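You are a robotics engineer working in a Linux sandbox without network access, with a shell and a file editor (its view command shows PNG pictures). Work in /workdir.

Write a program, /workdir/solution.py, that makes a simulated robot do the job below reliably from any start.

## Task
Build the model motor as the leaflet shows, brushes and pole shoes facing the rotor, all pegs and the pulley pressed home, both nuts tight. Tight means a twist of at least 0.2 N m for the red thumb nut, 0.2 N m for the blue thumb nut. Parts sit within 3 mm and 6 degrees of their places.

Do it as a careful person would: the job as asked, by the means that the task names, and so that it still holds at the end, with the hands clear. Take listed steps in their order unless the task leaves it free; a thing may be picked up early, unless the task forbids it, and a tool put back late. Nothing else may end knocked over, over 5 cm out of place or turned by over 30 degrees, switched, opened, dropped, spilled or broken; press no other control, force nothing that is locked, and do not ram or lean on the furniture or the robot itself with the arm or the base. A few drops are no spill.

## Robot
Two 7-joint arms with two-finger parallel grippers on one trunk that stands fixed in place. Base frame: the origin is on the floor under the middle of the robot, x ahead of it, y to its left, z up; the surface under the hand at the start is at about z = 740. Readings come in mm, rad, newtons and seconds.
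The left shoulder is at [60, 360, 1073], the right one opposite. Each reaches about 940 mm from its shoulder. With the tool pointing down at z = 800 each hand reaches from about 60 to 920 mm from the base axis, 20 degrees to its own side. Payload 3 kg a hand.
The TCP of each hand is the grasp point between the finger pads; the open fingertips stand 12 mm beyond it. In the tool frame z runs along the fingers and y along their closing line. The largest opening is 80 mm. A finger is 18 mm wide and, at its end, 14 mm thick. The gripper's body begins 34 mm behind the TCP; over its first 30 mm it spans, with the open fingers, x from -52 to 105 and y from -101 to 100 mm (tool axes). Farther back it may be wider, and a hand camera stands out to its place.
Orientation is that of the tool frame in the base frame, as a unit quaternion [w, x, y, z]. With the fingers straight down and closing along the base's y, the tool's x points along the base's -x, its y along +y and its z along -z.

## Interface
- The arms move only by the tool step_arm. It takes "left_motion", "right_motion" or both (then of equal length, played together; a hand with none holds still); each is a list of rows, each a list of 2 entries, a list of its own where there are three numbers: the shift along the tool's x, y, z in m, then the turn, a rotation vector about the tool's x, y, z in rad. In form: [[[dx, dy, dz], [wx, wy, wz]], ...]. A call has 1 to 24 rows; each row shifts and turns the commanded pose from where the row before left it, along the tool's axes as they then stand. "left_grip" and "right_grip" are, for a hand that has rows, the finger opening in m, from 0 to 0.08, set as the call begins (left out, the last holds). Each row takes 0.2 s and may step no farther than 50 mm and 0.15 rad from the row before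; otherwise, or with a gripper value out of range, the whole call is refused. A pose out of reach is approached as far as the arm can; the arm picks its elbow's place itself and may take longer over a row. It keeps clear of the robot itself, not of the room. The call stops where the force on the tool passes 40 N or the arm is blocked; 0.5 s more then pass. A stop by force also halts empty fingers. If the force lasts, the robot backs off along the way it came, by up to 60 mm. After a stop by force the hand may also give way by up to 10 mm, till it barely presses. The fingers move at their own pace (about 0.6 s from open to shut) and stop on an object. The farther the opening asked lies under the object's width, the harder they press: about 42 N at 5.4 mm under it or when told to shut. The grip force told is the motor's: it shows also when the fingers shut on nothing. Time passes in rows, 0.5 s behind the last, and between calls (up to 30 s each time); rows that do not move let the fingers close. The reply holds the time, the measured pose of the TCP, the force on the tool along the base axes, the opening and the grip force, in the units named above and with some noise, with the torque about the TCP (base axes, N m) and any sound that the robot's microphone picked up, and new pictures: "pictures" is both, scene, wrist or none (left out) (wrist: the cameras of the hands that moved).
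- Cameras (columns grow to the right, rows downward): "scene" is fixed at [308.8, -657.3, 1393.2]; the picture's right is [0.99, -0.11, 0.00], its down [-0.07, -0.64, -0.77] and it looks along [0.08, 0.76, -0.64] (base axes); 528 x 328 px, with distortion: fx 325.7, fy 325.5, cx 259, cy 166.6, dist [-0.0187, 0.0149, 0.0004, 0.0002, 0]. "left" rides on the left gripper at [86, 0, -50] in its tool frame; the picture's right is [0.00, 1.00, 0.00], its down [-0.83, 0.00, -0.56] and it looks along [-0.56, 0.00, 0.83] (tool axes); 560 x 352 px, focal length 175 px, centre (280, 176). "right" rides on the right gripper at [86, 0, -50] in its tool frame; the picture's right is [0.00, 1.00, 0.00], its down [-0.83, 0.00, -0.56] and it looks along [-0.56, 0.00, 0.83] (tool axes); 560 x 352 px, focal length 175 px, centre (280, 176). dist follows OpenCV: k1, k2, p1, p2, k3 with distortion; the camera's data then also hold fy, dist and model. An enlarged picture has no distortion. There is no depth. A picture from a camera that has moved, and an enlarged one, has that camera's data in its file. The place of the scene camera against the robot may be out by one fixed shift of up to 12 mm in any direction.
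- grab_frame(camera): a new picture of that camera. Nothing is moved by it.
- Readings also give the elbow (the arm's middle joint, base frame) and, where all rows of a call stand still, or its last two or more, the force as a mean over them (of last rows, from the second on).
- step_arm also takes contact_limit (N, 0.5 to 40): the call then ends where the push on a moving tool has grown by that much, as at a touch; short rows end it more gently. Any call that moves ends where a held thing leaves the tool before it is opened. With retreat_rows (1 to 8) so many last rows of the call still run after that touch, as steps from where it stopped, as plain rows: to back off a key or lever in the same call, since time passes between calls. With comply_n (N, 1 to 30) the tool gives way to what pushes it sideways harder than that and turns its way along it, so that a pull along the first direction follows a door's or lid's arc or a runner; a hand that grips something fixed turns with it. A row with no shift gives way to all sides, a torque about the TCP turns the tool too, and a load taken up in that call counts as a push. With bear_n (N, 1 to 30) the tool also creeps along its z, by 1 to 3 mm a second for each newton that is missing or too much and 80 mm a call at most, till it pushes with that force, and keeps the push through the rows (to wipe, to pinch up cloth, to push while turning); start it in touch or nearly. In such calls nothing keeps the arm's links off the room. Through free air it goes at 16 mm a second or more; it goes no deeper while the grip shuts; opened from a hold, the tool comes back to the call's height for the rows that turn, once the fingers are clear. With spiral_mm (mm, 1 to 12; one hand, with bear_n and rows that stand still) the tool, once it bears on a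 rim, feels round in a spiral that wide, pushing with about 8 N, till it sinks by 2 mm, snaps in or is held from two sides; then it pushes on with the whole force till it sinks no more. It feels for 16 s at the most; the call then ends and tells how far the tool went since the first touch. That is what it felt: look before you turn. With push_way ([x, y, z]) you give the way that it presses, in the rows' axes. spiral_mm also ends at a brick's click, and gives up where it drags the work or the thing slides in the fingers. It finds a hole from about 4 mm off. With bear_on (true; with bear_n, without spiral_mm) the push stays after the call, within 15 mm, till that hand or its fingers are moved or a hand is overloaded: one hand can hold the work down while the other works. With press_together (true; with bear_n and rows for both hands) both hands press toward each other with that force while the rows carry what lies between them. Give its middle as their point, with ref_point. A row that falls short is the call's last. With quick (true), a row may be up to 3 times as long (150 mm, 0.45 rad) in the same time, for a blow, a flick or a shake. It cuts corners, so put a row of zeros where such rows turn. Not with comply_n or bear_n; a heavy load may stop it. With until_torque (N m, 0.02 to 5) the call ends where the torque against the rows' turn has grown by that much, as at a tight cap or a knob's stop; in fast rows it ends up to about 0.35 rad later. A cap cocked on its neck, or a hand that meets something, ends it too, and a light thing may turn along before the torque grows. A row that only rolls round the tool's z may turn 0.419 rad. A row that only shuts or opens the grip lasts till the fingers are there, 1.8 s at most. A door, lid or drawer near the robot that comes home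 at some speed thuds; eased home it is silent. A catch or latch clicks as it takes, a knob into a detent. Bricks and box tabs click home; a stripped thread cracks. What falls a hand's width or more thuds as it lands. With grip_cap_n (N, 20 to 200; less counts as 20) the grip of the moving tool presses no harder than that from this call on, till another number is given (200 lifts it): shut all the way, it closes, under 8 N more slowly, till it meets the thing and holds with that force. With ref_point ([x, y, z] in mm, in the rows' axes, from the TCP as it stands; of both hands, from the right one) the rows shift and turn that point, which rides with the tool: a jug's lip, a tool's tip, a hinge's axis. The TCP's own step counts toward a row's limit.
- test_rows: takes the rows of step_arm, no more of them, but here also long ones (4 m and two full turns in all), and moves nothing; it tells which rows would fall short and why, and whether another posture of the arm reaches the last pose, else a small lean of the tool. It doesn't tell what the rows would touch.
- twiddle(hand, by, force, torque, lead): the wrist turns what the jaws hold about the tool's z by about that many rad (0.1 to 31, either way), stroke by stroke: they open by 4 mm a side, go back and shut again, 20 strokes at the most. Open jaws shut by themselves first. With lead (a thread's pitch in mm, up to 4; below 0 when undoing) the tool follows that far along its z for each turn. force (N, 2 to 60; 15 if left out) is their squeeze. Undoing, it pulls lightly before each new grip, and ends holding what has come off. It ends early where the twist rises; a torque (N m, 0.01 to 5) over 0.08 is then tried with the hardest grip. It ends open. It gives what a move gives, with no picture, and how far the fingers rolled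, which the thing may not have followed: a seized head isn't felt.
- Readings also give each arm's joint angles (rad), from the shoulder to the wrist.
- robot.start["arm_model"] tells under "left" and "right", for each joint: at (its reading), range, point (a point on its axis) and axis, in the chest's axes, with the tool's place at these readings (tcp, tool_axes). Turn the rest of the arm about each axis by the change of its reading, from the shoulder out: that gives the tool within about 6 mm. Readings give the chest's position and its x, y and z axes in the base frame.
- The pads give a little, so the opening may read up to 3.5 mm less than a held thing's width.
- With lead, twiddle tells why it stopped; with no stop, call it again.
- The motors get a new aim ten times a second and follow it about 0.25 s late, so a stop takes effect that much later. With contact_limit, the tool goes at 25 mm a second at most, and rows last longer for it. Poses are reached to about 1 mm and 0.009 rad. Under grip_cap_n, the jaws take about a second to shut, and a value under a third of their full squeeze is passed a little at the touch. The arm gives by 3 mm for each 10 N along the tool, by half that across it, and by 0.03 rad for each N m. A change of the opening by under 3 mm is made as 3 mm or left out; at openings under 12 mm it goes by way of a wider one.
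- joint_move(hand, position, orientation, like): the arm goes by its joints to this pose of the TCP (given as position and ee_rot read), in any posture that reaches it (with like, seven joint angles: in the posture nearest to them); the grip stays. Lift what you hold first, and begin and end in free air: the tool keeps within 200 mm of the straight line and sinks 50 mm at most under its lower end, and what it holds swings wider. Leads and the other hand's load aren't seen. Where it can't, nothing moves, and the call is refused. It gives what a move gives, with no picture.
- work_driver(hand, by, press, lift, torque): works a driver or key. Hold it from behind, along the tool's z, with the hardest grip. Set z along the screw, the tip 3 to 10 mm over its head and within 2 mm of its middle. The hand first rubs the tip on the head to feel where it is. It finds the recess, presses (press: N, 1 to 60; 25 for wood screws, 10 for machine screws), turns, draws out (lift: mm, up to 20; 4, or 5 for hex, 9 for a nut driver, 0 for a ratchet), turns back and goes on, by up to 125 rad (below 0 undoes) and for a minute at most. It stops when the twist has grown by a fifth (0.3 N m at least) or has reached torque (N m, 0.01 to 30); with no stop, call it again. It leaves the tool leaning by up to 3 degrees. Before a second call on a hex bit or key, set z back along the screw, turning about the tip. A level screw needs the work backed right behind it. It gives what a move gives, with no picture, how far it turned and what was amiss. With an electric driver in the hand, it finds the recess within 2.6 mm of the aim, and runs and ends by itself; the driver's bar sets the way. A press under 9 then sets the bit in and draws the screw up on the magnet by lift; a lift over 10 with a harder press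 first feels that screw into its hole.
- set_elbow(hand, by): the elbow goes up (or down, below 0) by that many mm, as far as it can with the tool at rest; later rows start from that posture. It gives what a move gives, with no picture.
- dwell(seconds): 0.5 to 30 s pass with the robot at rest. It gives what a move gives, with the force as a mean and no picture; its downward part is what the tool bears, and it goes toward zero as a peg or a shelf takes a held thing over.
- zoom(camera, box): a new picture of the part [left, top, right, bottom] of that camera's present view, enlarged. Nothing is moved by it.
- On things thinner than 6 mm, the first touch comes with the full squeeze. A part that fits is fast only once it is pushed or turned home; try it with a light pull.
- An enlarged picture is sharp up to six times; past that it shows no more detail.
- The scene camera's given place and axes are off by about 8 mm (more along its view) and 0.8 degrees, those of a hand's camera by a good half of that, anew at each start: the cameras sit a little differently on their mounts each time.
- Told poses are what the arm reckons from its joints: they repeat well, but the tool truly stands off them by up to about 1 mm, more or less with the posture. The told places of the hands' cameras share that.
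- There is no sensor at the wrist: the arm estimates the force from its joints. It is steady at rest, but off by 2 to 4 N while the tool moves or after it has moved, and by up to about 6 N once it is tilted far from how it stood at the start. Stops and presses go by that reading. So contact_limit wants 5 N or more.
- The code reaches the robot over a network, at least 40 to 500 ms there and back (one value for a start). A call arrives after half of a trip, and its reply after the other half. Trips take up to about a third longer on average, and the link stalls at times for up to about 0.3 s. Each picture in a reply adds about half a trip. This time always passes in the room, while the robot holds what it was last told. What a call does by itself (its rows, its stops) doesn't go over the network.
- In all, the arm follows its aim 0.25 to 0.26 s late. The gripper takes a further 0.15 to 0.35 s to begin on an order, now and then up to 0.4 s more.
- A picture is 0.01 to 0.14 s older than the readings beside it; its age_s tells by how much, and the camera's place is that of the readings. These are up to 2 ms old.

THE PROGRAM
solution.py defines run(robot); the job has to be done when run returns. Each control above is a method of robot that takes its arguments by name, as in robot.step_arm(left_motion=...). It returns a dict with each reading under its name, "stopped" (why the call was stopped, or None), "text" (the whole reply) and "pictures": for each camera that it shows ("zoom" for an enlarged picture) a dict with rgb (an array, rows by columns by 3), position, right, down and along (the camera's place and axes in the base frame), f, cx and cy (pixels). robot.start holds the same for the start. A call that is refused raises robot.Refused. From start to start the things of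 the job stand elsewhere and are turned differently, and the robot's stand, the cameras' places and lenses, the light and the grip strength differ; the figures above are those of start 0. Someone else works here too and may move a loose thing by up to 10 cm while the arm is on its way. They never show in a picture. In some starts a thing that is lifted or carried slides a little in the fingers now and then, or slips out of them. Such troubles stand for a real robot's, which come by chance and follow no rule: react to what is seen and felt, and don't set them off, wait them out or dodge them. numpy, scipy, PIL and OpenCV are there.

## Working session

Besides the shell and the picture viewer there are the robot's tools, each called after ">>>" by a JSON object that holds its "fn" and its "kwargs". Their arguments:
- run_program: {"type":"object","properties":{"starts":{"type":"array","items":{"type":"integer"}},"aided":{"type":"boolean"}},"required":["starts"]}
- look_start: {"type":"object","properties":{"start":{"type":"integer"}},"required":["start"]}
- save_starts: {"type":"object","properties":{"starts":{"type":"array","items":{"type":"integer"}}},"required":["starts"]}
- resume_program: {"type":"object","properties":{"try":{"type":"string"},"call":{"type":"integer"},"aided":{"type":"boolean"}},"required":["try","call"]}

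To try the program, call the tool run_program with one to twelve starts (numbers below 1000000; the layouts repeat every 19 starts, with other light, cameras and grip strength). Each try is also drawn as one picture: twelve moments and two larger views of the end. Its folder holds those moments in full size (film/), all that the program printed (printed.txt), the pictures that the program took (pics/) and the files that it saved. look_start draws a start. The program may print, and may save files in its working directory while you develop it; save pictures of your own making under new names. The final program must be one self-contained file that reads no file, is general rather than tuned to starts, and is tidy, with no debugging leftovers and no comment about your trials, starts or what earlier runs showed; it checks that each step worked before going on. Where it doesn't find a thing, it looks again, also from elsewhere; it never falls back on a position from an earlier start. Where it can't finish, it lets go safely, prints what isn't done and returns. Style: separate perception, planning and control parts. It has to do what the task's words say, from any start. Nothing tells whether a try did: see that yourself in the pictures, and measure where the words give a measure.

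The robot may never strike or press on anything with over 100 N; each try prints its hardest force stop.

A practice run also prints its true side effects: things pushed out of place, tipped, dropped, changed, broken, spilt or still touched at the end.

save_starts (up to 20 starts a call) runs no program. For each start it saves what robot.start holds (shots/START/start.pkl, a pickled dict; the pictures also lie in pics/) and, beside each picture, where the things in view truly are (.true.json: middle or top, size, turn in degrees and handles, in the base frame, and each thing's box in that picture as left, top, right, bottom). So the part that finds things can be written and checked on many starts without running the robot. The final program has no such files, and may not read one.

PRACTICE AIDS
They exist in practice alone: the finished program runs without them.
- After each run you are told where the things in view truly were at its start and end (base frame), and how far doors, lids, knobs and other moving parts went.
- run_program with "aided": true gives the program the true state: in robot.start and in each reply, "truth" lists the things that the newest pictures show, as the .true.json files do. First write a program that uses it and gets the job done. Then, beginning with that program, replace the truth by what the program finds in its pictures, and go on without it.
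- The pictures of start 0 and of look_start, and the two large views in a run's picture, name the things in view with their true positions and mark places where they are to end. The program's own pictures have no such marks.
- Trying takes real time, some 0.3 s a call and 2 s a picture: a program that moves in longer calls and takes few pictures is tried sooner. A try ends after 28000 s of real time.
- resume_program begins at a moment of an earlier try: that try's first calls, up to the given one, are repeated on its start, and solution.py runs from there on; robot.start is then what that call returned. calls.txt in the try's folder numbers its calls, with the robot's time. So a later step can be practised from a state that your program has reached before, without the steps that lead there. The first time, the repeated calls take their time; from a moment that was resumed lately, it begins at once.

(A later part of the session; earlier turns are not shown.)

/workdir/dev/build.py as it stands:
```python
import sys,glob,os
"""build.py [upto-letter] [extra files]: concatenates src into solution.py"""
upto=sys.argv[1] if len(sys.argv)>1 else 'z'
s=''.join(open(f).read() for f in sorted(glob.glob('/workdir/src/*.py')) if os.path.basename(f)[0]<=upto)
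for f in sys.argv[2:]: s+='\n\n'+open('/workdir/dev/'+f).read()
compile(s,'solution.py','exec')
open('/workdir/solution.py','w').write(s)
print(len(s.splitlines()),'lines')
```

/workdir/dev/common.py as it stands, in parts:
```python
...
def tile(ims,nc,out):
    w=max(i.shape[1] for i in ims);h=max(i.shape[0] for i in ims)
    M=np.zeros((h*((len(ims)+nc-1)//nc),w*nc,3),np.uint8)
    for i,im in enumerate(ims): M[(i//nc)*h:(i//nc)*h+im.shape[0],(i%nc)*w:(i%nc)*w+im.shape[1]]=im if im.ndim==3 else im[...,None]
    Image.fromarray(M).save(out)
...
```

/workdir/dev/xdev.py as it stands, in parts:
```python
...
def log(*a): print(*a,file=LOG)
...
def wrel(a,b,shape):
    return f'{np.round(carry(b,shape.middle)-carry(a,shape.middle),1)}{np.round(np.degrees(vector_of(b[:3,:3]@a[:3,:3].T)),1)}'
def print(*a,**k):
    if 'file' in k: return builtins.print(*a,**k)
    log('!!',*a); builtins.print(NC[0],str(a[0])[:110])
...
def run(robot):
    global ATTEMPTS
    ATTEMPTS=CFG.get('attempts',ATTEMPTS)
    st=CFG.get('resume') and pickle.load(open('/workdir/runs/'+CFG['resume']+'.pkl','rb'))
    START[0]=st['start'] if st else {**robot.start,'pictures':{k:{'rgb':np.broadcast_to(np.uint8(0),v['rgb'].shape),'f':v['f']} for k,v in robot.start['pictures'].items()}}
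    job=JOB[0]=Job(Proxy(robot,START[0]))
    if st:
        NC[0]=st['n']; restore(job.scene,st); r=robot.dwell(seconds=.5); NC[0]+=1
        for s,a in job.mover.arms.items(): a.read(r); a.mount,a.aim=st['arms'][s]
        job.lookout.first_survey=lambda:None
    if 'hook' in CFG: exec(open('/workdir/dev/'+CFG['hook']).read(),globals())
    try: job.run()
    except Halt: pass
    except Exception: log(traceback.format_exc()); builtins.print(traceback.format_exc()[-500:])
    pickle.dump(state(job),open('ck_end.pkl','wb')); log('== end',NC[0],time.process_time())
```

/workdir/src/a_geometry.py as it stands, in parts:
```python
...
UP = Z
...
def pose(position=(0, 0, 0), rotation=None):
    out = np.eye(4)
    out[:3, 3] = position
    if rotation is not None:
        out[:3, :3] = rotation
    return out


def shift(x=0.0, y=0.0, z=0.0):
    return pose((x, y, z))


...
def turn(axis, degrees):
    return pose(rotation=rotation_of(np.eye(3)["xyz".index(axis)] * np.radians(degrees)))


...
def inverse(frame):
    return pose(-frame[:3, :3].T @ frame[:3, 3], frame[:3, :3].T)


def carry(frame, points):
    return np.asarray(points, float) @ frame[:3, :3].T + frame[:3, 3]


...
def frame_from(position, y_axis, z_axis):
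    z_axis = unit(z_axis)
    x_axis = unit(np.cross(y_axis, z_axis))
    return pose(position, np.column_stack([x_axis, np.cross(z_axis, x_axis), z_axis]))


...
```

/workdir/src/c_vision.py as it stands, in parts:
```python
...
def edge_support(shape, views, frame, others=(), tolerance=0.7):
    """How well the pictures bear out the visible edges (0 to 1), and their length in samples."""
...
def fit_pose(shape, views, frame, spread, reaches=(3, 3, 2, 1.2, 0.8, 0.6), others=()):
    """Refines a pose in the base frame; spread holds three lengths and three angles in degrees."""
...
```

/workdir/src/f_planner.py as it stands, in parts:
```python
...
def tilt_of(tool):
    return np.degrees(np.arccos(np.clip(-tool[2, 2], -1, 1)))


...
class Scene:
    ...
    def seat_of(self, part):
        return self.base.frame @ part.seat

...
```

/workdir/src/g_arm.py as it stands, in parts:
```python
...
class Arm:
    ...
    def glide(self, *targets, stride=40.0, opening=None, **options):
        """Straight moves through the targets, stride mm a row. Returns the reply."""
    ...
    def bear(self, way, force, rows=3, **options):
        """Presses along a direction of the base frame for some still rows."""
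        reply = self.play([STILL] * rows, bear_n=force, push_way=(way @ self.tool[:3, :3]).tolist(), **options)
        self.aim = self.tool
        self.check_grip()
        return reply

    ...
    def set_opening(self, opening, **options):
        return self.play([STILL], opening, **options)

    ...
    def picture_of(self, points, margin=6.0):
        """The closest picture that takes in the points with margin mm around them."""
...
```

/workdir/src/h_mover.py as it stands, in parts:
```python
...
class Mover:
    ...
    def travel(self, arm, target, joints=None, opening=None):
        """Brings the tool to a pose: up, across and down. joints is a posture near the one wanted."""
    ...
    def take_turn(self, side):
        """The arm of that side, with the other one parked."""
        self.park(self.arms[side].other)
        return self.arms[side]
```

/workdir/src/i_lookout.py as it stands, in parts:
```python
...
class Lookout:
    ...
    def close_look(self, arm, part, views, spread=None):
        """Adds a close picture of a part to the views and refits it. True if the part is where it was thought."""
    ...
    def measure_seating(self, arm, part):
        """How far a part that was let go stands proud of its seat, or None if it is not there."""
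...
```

>>> {"fn": "resume_program", "kwargs": {"try": "012_start0", "call": 135}}

```text
start 0: the program ran to its end; ended at 814 s after 413 calls; force stops 1, the hardest at 40 N; side effects: mo pulley is still touched; picture: runs/013_start0/film.png
truly, at the start (base frame, mm): motor rotor middle [383.0, 22.0, 770.0], turned -179.0 degrees; field coil middle [411.0, 184.0, 753.0], turned -107.0 degrees; field coil middle [334.0, -107.0, 753.0], turned 161.0 degrees; steel bridge middle [667.0, 113.0, 745.0], turned -175.0 degrees; black bearing post middle [372.0, 328.0, 747.0], turned 15.0 degrees; white bearing post middle [344.0, -222.0, 747.0], turned 105.0 degrees; black bearing cap middle [308.0, 90.0, 747.0], turned 36.0 degrees; white bearing cap middle [416.0, -135.0, 747.0], turned -151.0 degrees; orange pulley middle [450.0, -249.0, 762.0], turned -173.0 degrees; yellow brush holder middle [475.0, 409.0, 747.0], turned 35.0 degrees; green brush holder middle [302.0, -34.0, 747.0], turned -156.0 degrees; red pole shoe middle [639.0, -42.0, 755.0], turned 118.0 degrees; blue pole shoe middle [600.0, 28.0, 753.0], turned 161.0 degrees; red thumb nut middle [347.0, 161.0, 747.0], turned -115.0 degrees; blue thumb nut middle [467.0, -314.0, 747.0], turned -96.0 degrees; motor parts holder middle [525.0, -155.0, 750.0], turned -90.0 degrees
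truly, at the end (base frame, mm): motor rotor middle [500.0, -11.0, 808.0], turned -165.0 degrees; field coil middle [411.0, 184.0, 753.0], turned -107.0 degrees; field coil middle [334.0, -107.0, 753.0], turned 161.0 degrees; steel bridge middle [667.0, 113.0, 745.0], turned -175.0 degrees; black bearing post middle [493.0, 60.0, 777.0], turned 95.0 degrees; white bearing post middle [505.0, -71.0, 792.0], turned 95.0 degrees; black bearing cap middle [492.0, 64.0, 810.0], turned -85.0 degrees; white bearing cap middle [505.0, -67.0, 825.0], turned 95.0 degrees; orange pulley middle [446.0, -380.0, 881.0], turned 164.0 degrees; yellow brush holder middle [475.0, 409.0, 747.0], turned 35.0 degrees; green brush holder middle [302.0, -34.0, 747.0], turned -156.0 degrees; red pole shoe middle [639.0, -42.0, 755.0], turned 118.0 degrees; blue pole shoe middle [608.0, 30.0, 753.0], turned 171.0 degrees; red thumb nut middle [347.0, 161.0, 747.0], turned -115.0 degrees; blue thumb nut middle [467.0, -314.0, 747.0], turned -96.0 degrees; pocket meter middle [485.0, -490.0, 748.0], turned -85.0 degrees
truly, parts that move: teal kit box inner wall turns from 90 (shut) to 0 (open) degrees: 0 at the start, 0 to 0 on the way, 0 at the end; teal kit box front wall turns from 90 (shut) to 0 (open) degrees: -0 at the start, -0 to -0 on the way, -0 at the end
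144 the white post has moved
357 the pulley is not on its seat
547 the base was not found
```

```bash
cd /workdir; dev/lg 013_start0 "== 1" "^ 36[0-9]" | grep -v " join \|  look \|left_grip\|right_grip\|step .  \[" | cut -c1-170
```

```text
== 1 white post call 136
  picking white post 4s l w48 tcp[10.  0.  8.] tilt0 str0.0 at[ 343. -217.  758.]
!! the white post has moved
  find white post 0.68 (array([ 332., -312.,  747.]), array([1., 0., 0.]))
  picking white post 3s l w48 tcp[10. -0.  8.] tilt0 str0.0 at[ 330. -307.  757.]
 168 271.2 step l contact_limi=7.0 [ 331.  -307.   757.1] F [-0.9  0.7 -0.6] w 56.2 
  load 172 slid=False sup 0.84/265 [-0.  -0.1 -0.1][-0.  -0.5  0. ]
  placing white post 0s None
  handover white post 2s ['l w48 tcp[10. -0.  8.] tilt45 str0.0 at[ 500. -106.  838.]', 'r w48 tcp[ 0.  0. 35.] tilt45 str0.0 at[ 500. -132.  849.]']
  load 177 slid=False sup 0.83/262 [-0.4  0.  -0.1][0.  0.9 0.1]
 182 295.6 step r contact_limi=7.0 [ 499.9 -156.9  875.2] F [ 0.9 -0.2  0.5] w 56.2 
 185 299.8 step r contact_limi=7.0 [ 499.3 -131.5  849.4] F [0.2 2.  0.8] w 56.2 
  load 190 slid=False sup 0.79/327 [-0.3 -0.1 -0.1][0.1 0.4 0. ]
  placing white post 0s r w48 tcp[-0.  0. 34.] tilt0 str0.0 at[500.  -8. 797.]
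  load 195 slid=False sup 0.81/324 [-0.2  0.   0.2][-0.   0.1  0.1]
  motor 196 True sup 0.93/247 [ 0.4 -0.3  0. ][-0.   0.  -0.1] [500.2   49.73 762.59]
 197 320.6 step r contact_limi=7.0 [500.   -8.7 816.3] F [ 0.1  0.8 -2.1] w 48.0 
  load 199 slid=False sup 0.82/324 [-0.2  0.   0.1][0.  0.2 0.1]
  motor 200 True sup 0.93/213 [0.1 0.1 0.2][-0.  0.  0.] [500.3   49.63 762.76]
 201 325.0 step r contact_limi=7.0 [500.5  -8.4 807.7] F [-1.1 -0.7  3.8] w 48.0 
 202 329.5 step r contact_limi=30 [500.5  -8.5 796.4] F [-0.3  2.1 -2.1] w 48.0 row 17: the force on the tool changed by as much as was asked; the commanded pose now lies
  seat 206 proud=0.1 sup 0.78 base [-0.2  0.  -0.1][-0.  0. -0.] felt [-0.3  0.3 -1. ]
== 2 rotor call 206
  picking rotor 1s l w40 tcp[10.  0.  0.] tilt15 str0.0 at[384.  12. 770.]
 215 351.4 step l contact_limi=7.0 [382.7  11.1 769.5] F [-1.5  1.  -0.9] w 48.0 
  load 219 slid=False sup 0.69/234 [-0.2 -0.1 -0.1][ 0.  -0.2  0. ]
  placing rotor 0s l w40 tcp[11.  0. -0.] tilt0 str0.0 at[500.  39. 798.]
  load 224 slid=False sup 0.68/234 [-0.  -0.1  0. ][-0.  0.  0.]
  motor 225 True sup 0.77/750 [-0.4 -0.5 -0.2][ 0.  -0.1  0.1] [499.91  50.22 762.39]
 226 366.9 step l contact_limi=7.0 [500.9  39.8 814. ] F [-1.4  1.  -4.7] w 39.4 
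  load 228 slid=False sup 0.69/234 [ 0.  0. -0.][-0.  -0.  -0.1]
  motor 229 True sup 0.75/783 [-0.1  0.2 -0.1][ 0. -0.  0.] [500.11  50.34 762.32]
 230 371.7 step l contact_limi=7.0 [500.1  39.3 801.4] F [ 0.3 -0.4 -4. ] w 39.4 
 231 373.4 step l contact_limi=7.0 [500.6  39.1 797.8] F [-1.8  0.4 -0.9] w 39.4 row 3: the force on the tool changed by as much as was asked; the commanded pose now lies
  seat 235 proud=0.06 sup 0.40 base [ 0.2  0.1 -0.1][-0.  0.  0.] felt [0.4 0.5 0.1]
== 3 black cap call 235
  picking black cap 3s r w14.5 tcp[ 7. -0.  8.] tilt0 str0.0 at[304.  88. 754.]
 245 398.9 step r contact_limi=7.0 [303.9  87.9 753.7] F [-0.1  0.3 -1.5] w 21.8 
  load 249 slid=False sup 0.71/69 [-0.  -0.  -0.2][ 0.  -0.3 -0. ]
  placing black cap 0s None
  handover black cap 0s ['r w14.5 tcp[7. 1. 8.] tilt60 str0.0 at[ 501. -125.  909.]', 'l w47.5 tcp[-2.  0. 11.] tilt60 str0.0 at[ 500. -117.  907.]']
  load 253 slid=False sup 0.76/69 [ 0.  -0.  -0.1][-0.  -0.3 -0. ]
 258 419.5 step l contact_limi=7.0 [501.  -86.5 925.2] F [-1.1 -0.2 -0.8] w 56.2 
 261 423.7 step l contact_limi=7.0 [ 500.4 -116.3  906.8] F [-2.6 -0.4 -1. ] w 56.2 
  load 266 slid=False sup 0.88/120 [ 0.1  0.1 -0.3][ 0.1 -0.2 -0. ]
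  placing black cap 0s l w47.5 tcp[-1. -0. 10.] tilt28 str0.0 at[500. 126. 813.]
  load 271 slid=False sup 0.90/120 [ 0.2 -0.  -0. ][ 0.  -0.4 -0. ]
  motor 272 True sup 0.82/708 [ 0.3  0.1 -0.1][-0.1  0.  -0. ] [500.28  49.81 762.1 ]
 273 443.1 step l contact_limi=7.0 [500.1 125.2 828.4] F [-0.3 -0.1 -1.6] w 48.0 
  load 275 slid=False sup 0.88/120 [ 0.1  0.  -0.1][-0.  -0.2  0. ]
  motor 276 True sup 0.81/459 [ 0.1  0.1 -0.3][-0. -0. -0.] [500.28  49.68 761.8 ]
 277 447.5 step l contact_limi=7.0 [500.5 124.7 821.5] F [ 0.   0.6 -1.4] w 48.0 row 7: the force on the tool changed by as much as was asked; the commanded pose now lies
 278 457.1 step l bear_n=12 push_way=[0.459, -0.001, 0.888] spiral_mm=4 [498.9 125.1 818.9] F [ 1.3  0.5 -2.9] w 48.0 row 3: it sank and bears again, or is held from two 
 279 459.9 step l contact_limi=30 [499.5 125.1 816.6] F [-0.5  0.8 -3.1] w 48.0 row 10: the force on the tool changed by as much as was asked; the commanded pose now lies
  seat 283 proud=3.53 sup 0.74 base [-0.2 -0.3  0.1][-0.   0.1  0.3] felt [-0.2 -0.6  3.6]
== 4 white cap call 283
  picking white cap 2s l w14.5 tcp[10. -0.  8.] tilt0 str0.1 at[ 421. -133.  757.]
 292 480.9 step l contact_limi=7.0 [ 420.5 -132.6  757.7] F [-1.6 -0.9 -1.7] w 21.8 
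  load 296 slid=False sup 0.79/69 [-0.1  0.1 -0.1][ 0.  -0.2 -0. ]
  placing white cap 0s None
  handover white cap 0s ['l w14.5 tcp[11.  0.  8.] tilt60 str0.0 at[ 500. -113.  910.]', 'r w47.5 tcp[-2.  0. 11.] tilt60 str0.0 at[ 500. -125.  906.]']
  load 300 slid=False sup 0.83/69 [-0.1  0.   0.1][ 0.   0.2 -0. ]
 305 504.3 step r contact_limi=7.0 [ 499.7 -153.9  923.8] F [-0.9  1.   1.3] w 56.2 
 308 508.3 step r contact_limi=7.0 [ 499.2 -124.2  906.6] F [0.6 1.3 0.9] w 56.2 
  load 313 slid=False sup 0.87/92 [-0.  -0.  -0.2][-0.   0.1  0. ]
  placing white cap 0s r w47.5 tcp[-1.  0. 11.] tilt30 str0.0 at[500.  -9. 814.]
  load 317 slid=False sup 0.82/92 [ 0.  -0.  -0.1][-0.1  0.   0.1]
  motor 318 True sup 0.75/660 [-0.3 -0.1  0.5][-0.1  0.1 -0. ] [499.9   50.22 762.37]
 319 526.4 step r contact_limi=7.0 [500.5  -8.7 830.3] F [-0.5  2.8 -0.4] w 48.0 
  load 321 slid=False sup 0.85/92 [ 0.1  0.  -0. ][-0.1  0.   0. ]
  motor 322 True sup 0.76/364 [-0.  -0.1  0.1][-0.   0.   0.1] [499.72  50.26 762.5 ]
 323 531.2 step r contact_limi=7.0 [500.1  -9.5 821.7] F [0.  0.7 1.2] w 48.0 row 8: the force on the tool changed by as much as was asked; the commanded pose now lies on
 324 540.9 step r bear_n=12 push_way=[0.505, -0.002, 0.863] spiral_mm=4 [499.5 -10.8 819. ] F [-0.3  4.2  0.1] w 48.0 row 3: it sank and bears again, or is held from two 
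 325 544.2 step r contact_limi=30 [499.8 -11.  816.1] F [0.4 2.3 0.3] w 48.0 row 12: the force on the tool changed by as much as was asked; the commanded pose now lies on
  seat 329 proud=2.31 sup 0.61 base [ 0.3 -0.  -0.1][ 0.   0.1 -0.1] felt [ 1.8 -0.1  2.1]
== 5 pulley call 329
  picking pulley 2s r w34 tcp[0. 0. 4.] tilt0 str0.0 at[ 450. -249.  766.]
 337 563.0 step r contact_limi=7.0 [ 450.4 -249.7  765.7] F [ 0.7  2.  -0.9] w 42.1 
  load 341 slid=False sup 0.94/119 [ 0.3 -0.   0.2][-0.   0.2  0. ]
  placing pulley 0s r w34 tcp[ 0. -0.  4.] tilt0 str0.0 at[500. -32. 801.]
  load 345 slid=False sup 0.93/119 [ 0. -0. -0.][-0. -0.  0.]
  motor 346 True sup 0.73/335 [0.3 0.2 0.4][-0.  0. -0.] [499.9   49.69 762.82]
 347 577.2 step r contact_limi=7.0 [500.1 -49.9 801.2] F [ 0.8  1.7 -0.4] w 33.1 
  load 349 slid=False sup 0.91/119 [ 0.1 -0.  -0. ][-0.  0.  0.]
  motor 350 True sup 0.55/304 [-0.1 -0.1 -0.2][ 0.  -0.  -0.1] [499.95  49.77 762.62]
 351 581.9 step r contact_limi=7.0 [500.5 -42.1 801.3] F [ 0.8  0.7 -2.2] w 33.1 row 7: the force on the tool changed by as much as was asked; the commanded pose now lies
 352 588.1 step r bear_n=12 push_way=[-1.0, -0.001, 0.003] spiral_mm=4 [501.4 -31.1 802. ] F [-0.9 -3.4 -1.9] w 33.1 row 3: it sank and bears again, or is held from two s
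 353 590.8 step r contact_limi=30 [501.4 -21.8 801.6] F [ -0.1 -12.1  -1.6] w 33.1 
  seat 357 proud=None sup 0.40 base [ 0.1  0.6 -0.1][ 0.  -0.   0.3] felt [-10.4   1.3   0.2]
!! the pulley is not on its seat
```

```bash
cd /workdir; grep -h "^ \(131\|202\|277\|278\|279\|325\|351\|352\|353\) " runs/012_start0/log.txt runs/013_start0/log.txt | cut -c75-420; cd runs/013_start0; python3 - <<'E'
import sys; sys.path.insert(0,'/workdir/dev')
from common import *
tile([np.array(Image.open(f)) for f in ('v0283_seat.jpg','v0341_load.jpg','v0350_motor.jpg','v0357_seat.jpg')],2,'/workdir/tmp/a.png')
E
```

```text
.0 stopped in row 13 (right hand): the force on the tool passed its limit at 40 N (the readings are from after the stop); the command right joints allow a turn about the tool's z of: [3.316, -3.316] heard: snap
 48.0 row 17: the force on the tool changed by as much as was asked; the commanded pose now lies on the row's line, as far along as the  heard: snap
w 48.0 row 7: the force on the tool changed by as much as was asked; the commanded pose now lies on the row's line, as far along as the t
98.9 125.1 818.9] F [ 1.3  0.5 -2.9] w 48.0 row 3: it sank and bears again, or is held from two sides; the commanded pose is now the measured one the left tool went since the first touch: [-1.5, 0.2, -2.3]
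 48.0 row 10: the force on the tool changed by as much as was asked; the commanded pose now lies on the row's line, as far along as the 
.0 row 12: the force on the tool changed by as much as was asked; the commanded pose now lies on the row's line, as far along as the 
w 33.1 row 7: the force on the tool changed by as much as was asked; the commanded pose now lies on the row's line, as far along as the t
1.4 -31.1 802. ] F [-0.9 -3.4 -1.9] w 33.1 row 3: it sank and bears again, or is held from two sides; the commanded pose is now the measured one the right tool went since the first touch: [0.5, 10.2, 1.0]
] w 33.1 
```

View /workdir/tmp/a.png

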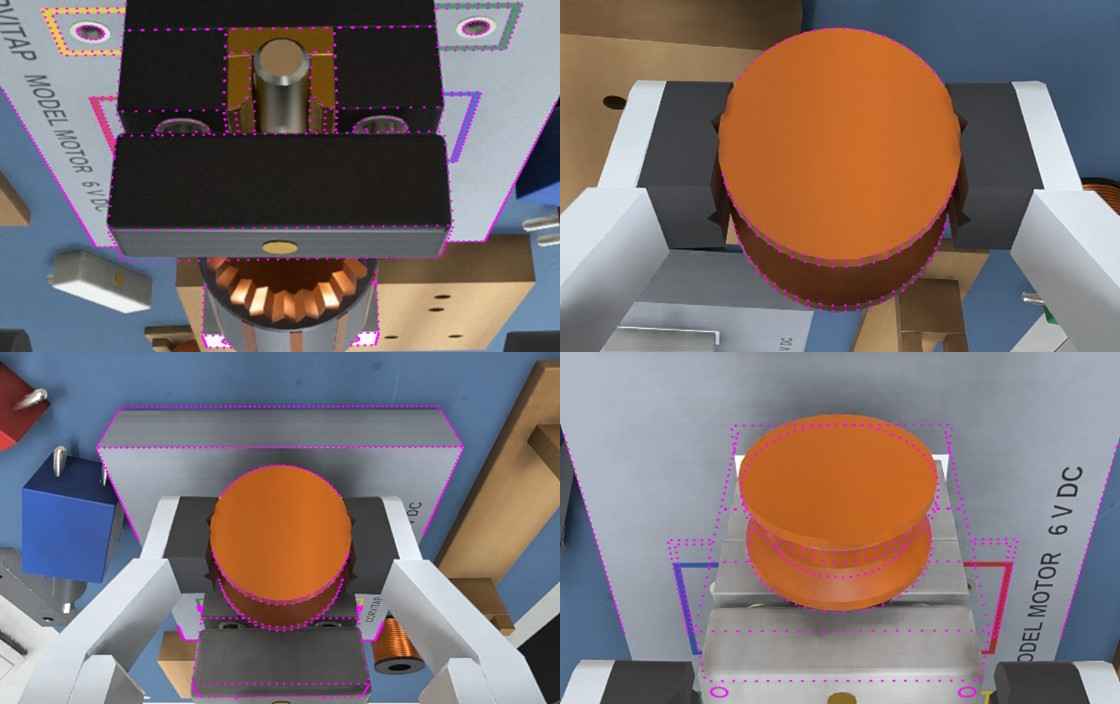

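```bash
cd /workdir; cat > dev/h1.py <<'E'
def _run():
    a=job.mover.arms['left']; a.aim=a.tool
    for k in range(12):
        r=a.glide(shift(z=-2)@a.aim); log('      M',a.moment,'aim',a.aim[:3,3],'tilt',round(tilt_of(a.tool),1))
        if r['stopped']: break
    a.set_opening(56); a.glide(a.aim@shift(z=-40))
    p=job.scene.parts[3]; p.frame=job.scene.seat_of(p); job.lookout.measure_seating(a,p)
job.run=_run
E
echo "dict(resume='013_start0/ck3',hook='h1.py')" > dev/cfg.txt; python3 dev/build.py z xdev.py; sed -n '275,279p' runs/013_start0/calls.txt
```

```text
2313 lines
275 444.6 s zoom
276 445.1 s zoom
277 447.5 s step_arm
278 457.1 s step_arm
279 459.9 s step_arm
```

>>> {"fn": "resume_program", "kwargs": {"try": "013_start0", "call": 277}}

```text
start 0: the program crashed; ended at 449 s after 1 calls; force stops 0; side effects: mo black cap is still touched; picture: runs/014_start0/film.png
truly, at the start (base frame, mm): motor rotor middle [383.0, 22.0, 770.0], turned -179.0 degrees; field coil middle [411.0, 184.0, 753.0], turned -107.0 degrees; field coil middle [334.0, -107.0, 753.0], turned 161.0 degrees; steel bridge middle [667.0, 113.0, 745.0], turned -175.0 degrees; black bearing post middle [372.0, 328.0, 747.0], turned 15.0 degrees; white bearing post middle [344.0, -222.0, 747.0], turned 105.0 degrees; black bearing cap middle [308.0, 90.0, 747.0], turned 36.0 degrees; white bearing cap middle [416.0, -135.0, 747.0], turned -151.0 degrees; orange pulley middle [450.0, -249.0, 762.0], turned -173.0 degrees; yellow brush holder middle [475.0, 409.0, 747.0], turned 35.0 degrees; green brush holder middle [302.0, -34.0, 747.0], turned -156.0 degrees; red pole shoe middle [639.0, -42.0, 755.0], turned 118.0 degrees; blue pole shoe middle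 [600.0, 28.0, 753.0], turned 161.0 degrees; red thumb nut middle [347.0, 161.0, 747.0], turned -115.0 degrees; blue thumb nut middle [467.0, -314.0, 747.0], turned -96.0 degrees; motor parts holder middle [525.0, -155.0, 750.0], turned -90.0 degrees
truly, at the end (base frame, mm): motor rotor middle [500.0, 50.0, 798.0], turned -180.0 degrees; field coil middle [411.0, 184.0, 753.0], turned -107.0 degrees; field coil middle [334.0, -107.0, 753.0], turned 161.0 degrees; steel bridge middle [667.0, 113.0, 745.0], turned -175.0 degrees; black bearing post middle [500.0, 124.0, 776.0], turned 90.0 degrees; white bearing post middle [500.0, -8.0, 776.0], turned 90.0 degrees; black bearing cap middle [500.0, 123.0, 813.0], turned -90.0 degrees; white bearing cap middle [416.0, -135.0, 747.0], turned -151.0 degrees; orange pulley middle [450.0, -249.0, 762.0], turned -173.0 degrees; yellow brush holder middle [475.0, 409.0, 747.0], turned 35.0 degrees; green brush holder middle [302.0, -34.0, 747.0], turned -156.0 degrees; red pole shoe middle [639.0, -42.0, 755.0], turned 118.0 degrees; blue pole shoe middle [600.0, 28.0, 753.0], turned 161.0 degrees; red thumb nut middle [347.0, 161.0, 747.0], turned -115.0 degrees; blue thumb nut middle [467.0, -314.0, 747.0], turned -96.0 degrees; motor base middle [500.0, 50.0, 751.0], turned -90.0 degrees
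Traceback (most recent call last):
  File "solution.py", line 2309, in run
    if 'hook' in CFG: exec(open('/workdir/dev/'+CFG['hook']).read(),globals())
                      ~~~~^^^^^^^^^^^^^^^^^^^^^^^^^^^^^^^^^^^^^^^^^^^^^^^^^^^^
  File "<string>", line 8, in <module>
NameError: name 'job' is not defined. Did you mean: 'Job'?
```

```bash
cd /workdir; sed -i "s/    job=JOB\[0\]=Job(/    global job\n    job=JOB[0]=Job(/" dev/xdev.py; python3 dev/build.py z xdev.py; cat > dev/quiet.md <<'E'
E
```

```text
2314 lines
```

>>> {"fn": "resume_program", "kwargs": {"try": "013_start0", "call": 277}}

```text
start 0: the program ran to its end; ended at 466 s after 17 calls; force stops 1, the hardest at 43 N; side effects: none; picture: runs/015_start0/film.png
truly, at the start (base frame, mm): motor rotor middle [383.0, 22.0, 770.0], turned -179.0 degrees; field coil middle [411.0, 184.0, 753.0], turned -107.0 degrees; field coil middle [334.0, -107.0, 753.0], turned 161.0 degrees; steel bridge middle [667.0, 113.0, 745.0], turned -175.0 degrees; black bearing post middle [372.0, 328.0, 747.0], turned 15.0 degrees; white bearing post middle [344.0, -222.0, 747.0], turned 105.0 degrees; black bearing cap middle [308.0, 90.0, 747.0], turned 36.0 degrees; white bearing cap middle [416.0, -135.0, 747.0], turned -151.0 degrees; orange pulley middle [450.0, -249.0, 762.0], turned -173.0 degrees; yellow brush holder middle [475.0, 409.0, 747.0], turned 35.0 degrees; green brush holder middle [302.0, -34.0, 747.0], turned -156.0 degrees; red pole shoe middle [639.0, -42.0, 755.0], turned 118.0 degrees; blue pole shoe middle [600.0, 28.0, 753.0], turned 161.0 degrees; red thumb nut middle [347.0, 161.0, 747.0], turned -115.0 degrees; blue thumb nut middle [467.0, -314.0, 747.0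], turned -96.0 degrees; motor parts holder middle [525.0, -155.0, 750.0], turned -90.0 degrees
truly, at the end (base frame, mm): motor rotor middle [500.0, 50.0, 798.0], turned -180.0 degrees; field coil middle [411.0, 184.0, 753.0], turned -107.0 degrees; field coil middle [334.0, -107.0, 753.0], turned 161.0 degrees; steel bridge middle [667.0, 113.0, 745.0], turned -175.0 degrees; black bearing post middle [500.0, 124.0, 776.0], turned 90.0 degrees; white bearing post middle [500.0, -8.0, 775.0], turned 90.0 degrees; black bearing cap middle [500.0, 124.0, 806.0], turned -90.0 degrees; white bearing cap middle [416.0, -135.0, 747.0], turned -151.0 degrees; orange pulley middle [450.0, -249.0, 762.0], turned -173.0 degrees; green brush holder middle [302.0, -34.0, 747.0], turned -156.0 degrees; red pole shoe middle [639.0, -42.0, 755.0], turned 118.0 degrees; blue pole shoe middle [600.0, 28.0, 753.0], turned 161.0 degrees; red thumb nut middle [347.0, 161.0, 747.0], turned -115.0 degrees; blue thumb nut middle [467.0, -314.0, 747.0], turned -96.0 degrees; motor base middle [500.0, 50.0, 751.0], turned -90.0 degrees; motor parts holder middle [525.0, 255.0, 750.0], turned -90.0 degrees
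```

```bash
cd /workdir; W=260 dev/lg 015_start0 "." | paste - - | sed 's/step l//; s/  */ /g' | cut -c1-220
```

```text
 237 449.8 [500.5 125.1 820.5] F [-1.9 0.5 4. ] w 48.0 	 M [-0.04 0.06 -0.05] aim [500.5 125.1 818.5] tilt 27.7
 238 450.8 [500.6 125.1 820.3] F [-3.2 0.8 7.1] w 48.0 	 M [-0.05 0.07 -0.05] aim [500.5 125.1 816.5] tilt 27.7
 239 451.8 [500.4 124.8 819.1] F [-4.3 1.1 10.4] w 48.0 	 M [-0.08 0.08 -0.12] aim [500.5 125.1 814.5] tilt 27.6
 240 452.7 [500.5 125. 818.5] F [-4.8 0.6 13.5] w 48.0 	 M [-0.06 0.04 -0.07] aim [500.5 125.1 812.5] tilt 27.7
 241 453.7 [500.5 125.1 818.2] F [-5.9 1.3 17.5] w 48.0 	 M [-0.1 0.14 -0.11] aim [500.5 125.1 810.5] tilt 27.7
 242 454.7 [500.6 125.2 817.8] F [-6.4 0.8 21.1] w 48.0 	 M [-0.04 0.13 -0.11] aim [500.5 125.1 808.5] tilt 27.7
 243 455.7 [500.7 125.4 817. ] F [-8.1 1.4 26.1] w 48.0 	 M [-0.06 0.15 -0.11] aim [500.5 125.1 806.5] tilt 27.8
 244 456.7 [500.5 125.6 815.5] F [-7.5 2.8 26. ] w 48.0 	 M [-0.01 0.28 -0.13] aim [500.5 125.1 804.5] tilt 27.7
 245 457.7 [500.4 125.4 813.1] F [-7.1 2.4 23.8] w 48.0 heard: snap	 M [ 0. 0.23 -0.13] aim [500.5 125.1 802.5] tilt 27.7
 246 458.7 [500.5 125.4 812.9] F [-8. 3. 30.2] w 48.0 	 M [-0.08 0.38 -0.09] aim [500.5 125.1 800.5] tilt 27.8
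 247 459.7 [500.5 125.5 812.7] F [-9.4 3.2 35.4] w 48.0 	 M [-0.11 0.47 -0.08] aim [500.5 125.1 798.5] tilt 27.9
 248 460.8 [500.6 125.5 812.7] F [-2.2 -1.6 -0.3] w 48.0 row 1: the force on the tool passed its limit at 43 N	 M [-0.02 0.15 0.04] aim [500.6 125.5 812.7] tilt 27.9
 249 462.5 left_grip=0.056 [501.9 125.7 812.6] F [-0.8 -0.9 -0.6] w 56.2 	 250 463.5 step l [501.2 144.2 847.3] F [-0.3 -0.3 -1.8] w 56.2 
 seat 252 proud=0.0 sup 0.79 base [ 0.4 0. -0.2][-0.1 0.1 -0. ] felt [0. 0. 0.]	== end 252 1.08249325
```

```bash
cd /workdir; cat > dev/h1.py <<'E'
def _run():
    sc=job.scene; mv=job.mover
    for k,pt,op,ang in ((12,(0,0,10),56,-60),(9,(0,-11,28),24,-40),(8,(0,11,19),8,40)):
        p=sc.parts[k]; F=p.frame; a=mv.take_turn('left')
        n=F[:3,2]*np.sign(F[2,2]) if k==12 else F[:3,1]*np.sign(F[2,1]); L=F[:3,1] if k==12 else F[:3,2]
        T=frame_from(carry(F,pt),L,-n)@shift(z=-12)
        if T[0,0]>0 and k==12 or k!=12 and T[1,0]<0: T=T@turn('z',180)
        mv.travel(a,T@shift(z=-50),opening=op); job.lookout.close_look(a,p,[])
        T=p.frame@inverse(F)@T; F=p.frame
        a.glide(T@shift(z=-8),T@shift(z=3),stride=3,contact_limit=6)
        c=T[:3,3]; R_=pose(c)@turn('z',ang)@pose(-c)
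        a.bear(-UP,12,2)
        a.glide(R_@a.aim,bear_n=12); a.aim=a.tool
        a.glide(shift(z=50)@a.aim)
        v=a.picture_of(p.corners,25)
        best=max(((edge_support(p.shape,[v],f)[0],f) for s in np.linspace(0,1,9) for f in [fit_pose(p.shape,[v],pose(c)@turn('z',ang*s)@pose(-c)@F,(5,5,.3,.3,.3,5),(6,6,4,3,2,1,.8))]),key=first)
        log(p.name,round(best[0],2),wrel(F,best[1],p.shape)); p.frame=best[1]
job.run=_run
E
echo "dict(resume='012_start0/ck0',hook='h1.py')" > dev/cfg.txt; python3 dev/build.py z xdev.py
```

```text
2314 lines
```

>>> {"fn": "resume_program", "kwargs": {"try": "012_start0", "call": 90}}

```text
start 0: the program ran to its end; ended at 174 s after 33 calls; force stops 0; side effects: none; picture: runs/016_start0/film.png
truly, at the start (base frame, mm): motor rotor middle [383.0, 22.0, 770.0], turned -179.0 degrees; field coil middle [411.0, 184.0, 753.0], turned -107.0 degrees; field coil middle [334.0, -107.0, 753.0], turned 161.0 degrees; steel bridge middle [667.0, 113.0, 745.0], turned -175.0 degrees; black bearing post middle [372.0, 328.0, 747.0], turned 15.0 degrees; white bearing post middle [344.0, -222.0, 747.0], turned 105.0 degrees; black bearing cap middle [308.0, 90.0, 747.0], turned 36.0 degrees; white bearing cap middle [416.0, -135.0, 747.0], turned -151.0 degrees; orange pulley middle [450.0, -249.0, 762.0], turned -173.0 degrees; yellow brush holder middle [475.0, 409.0, 747.0], turned 35.0 degrees; green brush holder middle [302.0, -34.0, 747.0], turned -156.0 degrees; red pole shoe middle [639.0, -42.0, 755.0], turned 118.0 degrees; blue pole shoe middle [600.0, 28.0, 753.0], turned 161.0 degrees; red thumb nut middle [347.0, 161.0, 747.0], turned -115.0 degrees; blue thumb nut middle [467.0, -314.0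, 747.0], turned -96.0 degrees; motor parts holder middle [525.0, -155.0, 750.0], turned -90.0 degrees
truly, at the end (base frame, mm): motor rotor middle [383.0, 22.0, 770.0], turned -179.0 degrees; field coil middle [411.0, 184.0, 753.0], turned -107.0 degrees; field coil middle [334.0, -107.0, 753.0], turned 161.0 degrees; steel bridge middle [669.0, 113.0, 745.0], turned 125.0 degrees; black bearing post middle [372.0, 328.0, 747.0], turned 15.0 degrees; white bearing post middle [344.0, -222.0, 747.0], turned 105.0 degrees; black bearing cap middle [308.0, 90.0, 747.0], turned 36.0 degrees; white bearing cap middle [416.0, -135.0, 747.0], turned -151.0 degrees; orange pulley middle [450.0, -249.0, 762.0], turned -173.0 degrees; yellow brush holder middle [475.0, 409.0, 747.0], turned 35.0 degrees; green brush holder middle [302.0, -34.0, 747.0], turned -156.0 degrees; red pole shoe middle [669.0, -46.0, 755.0], turned 117.0 degrees; blue pole shoe middle [606.0, 29.0, 753.0], turned 146.0 degrees; red thumb nut middle [347.0, 161.0, 747.0], turned -115.0 degrees; blue thumb nut middle [467.0, -314.0, 747.0], turned -96.0 degrees; motor parts holder middle [525.0, -155.0, 750.0], turned -90.0 degrees
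truly, parts that move: teal kit box inner wall turns from 90 (shut) to 0 (open) degrees: 0 at the start, 0 to 0 on the way, 0 at the end
```

```bash
cd /workdir; W=150 dev/lg 016_start0 "." | grep -v "join\|look\|grip"
```

```text
 97 133.0 step l contact_limi=6 [669.3 112.3 762.7] F [-0.6  0.8  0. ] w 56.2 row 19: the force on the tool changed by as much as was asked; the comma
 98 134.2 step l bear_n=12 push_way=[-0.008, -0.002, 1.0] [669.3 112.1 762.5] F [-4.3  3.2 13.5] w 55.8 
 99 136.8 step l bear_n=12 [669.8 111.2 762.3] F [-0.7 -0.2 10.8] w 55.8 
 100 138.1 step l  [667.3 111.8 804.5] F [ 0.  -0.1 -0.9] w 56.2 
bridge 0.84 [ 1.4 -0.3 -0.1][  0.1   0.  -59.5]
 103 141.1 step l  [667.3 111.9 835.3] F [ 0.1  0.2 -1.6] w 56.2 
 108 151.3 step l contact_limi=6 [592.9   9.7 778.3] F [-0.6  0.8 -1.6] w 24.2 row 19: the force on the tool changed by as much as was asked; the comm
 109 152.5 step l bear_n=12 push_way=[-0.001, -0.152, 0.988] [592.9   9.4 778. ] F [-7.5  6.7 15.5] w 23.4 
 110 154.5 step l bear_n=12 [595.5   5.4 777.9] F [ 1.3 -5.7 10.7] w 24.2 
 111 155.7 step l  [593.7   9.7 820.2] F [-1.6  1.6 -0.8] w 24.2 
blue pole shoe 0.58 [ 6.5  0.8 -0.1][  0.1   0.1 -14.3]
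 118 167.3 step l contact_limi=6 [617.4 -53.9 774.5] F [ 0.   0.  -0.9] w 8.2 row 19: the force on the tool changed by as much as was asked; the comma
 119 168.5 step l bear_n=12 push_way=[0.0, 0.0, 1.0] [617.6 -53.9 774.4] F [-6.5  4.8 14.3] w 7.4 
 120 170.5 step l bear_n=12 [620.1 -55.8 774.3] F [ 1.   0.3 11.3] w 8.2 
 121 171.7 step l  [617.  -53.9 815.9] F [ 1.1 -0.2 -2.2] w 8.2 
red pole shoe 0.1 [-1.6 -0.7 -0. ][ 0.  -0.   1.1]
== end 123 1.64718254
```

```bash
cd /workdir; grep "look" runs/016_start0/log.txt; cd runs/016_start0; python3 - <<'E'
import sys; sys.path.insert(0,'/workdir/dev')
from common import *
f=sorted(glob.glob('pics/*.png')); print(f[-2:])
tile([cv2.resize(np.array(Image.open(x).convert('RGB')),None,fx=.7,fy=.7,interpolation=cv2.INTER_AREA) for x in (sorted(glob.glob('v*look.jpg'))[-1],f[-1])],2,'/workdir/tmp/a.png')
E
```

```text
  look 96 True sup 0.90/251 [ 0.3  0.3 -0.4][ 0.   0.5 -0.1]
  look 107 True sup 0.67/268 [ 0.   0.  -0.3][0.4 0.3 0.3]
  look 117 False sup 0.09/277 [0. 0. 0.][0. 0. 0.]
['pics/140_zoom.png', 'pics/147_zoom.png']
```

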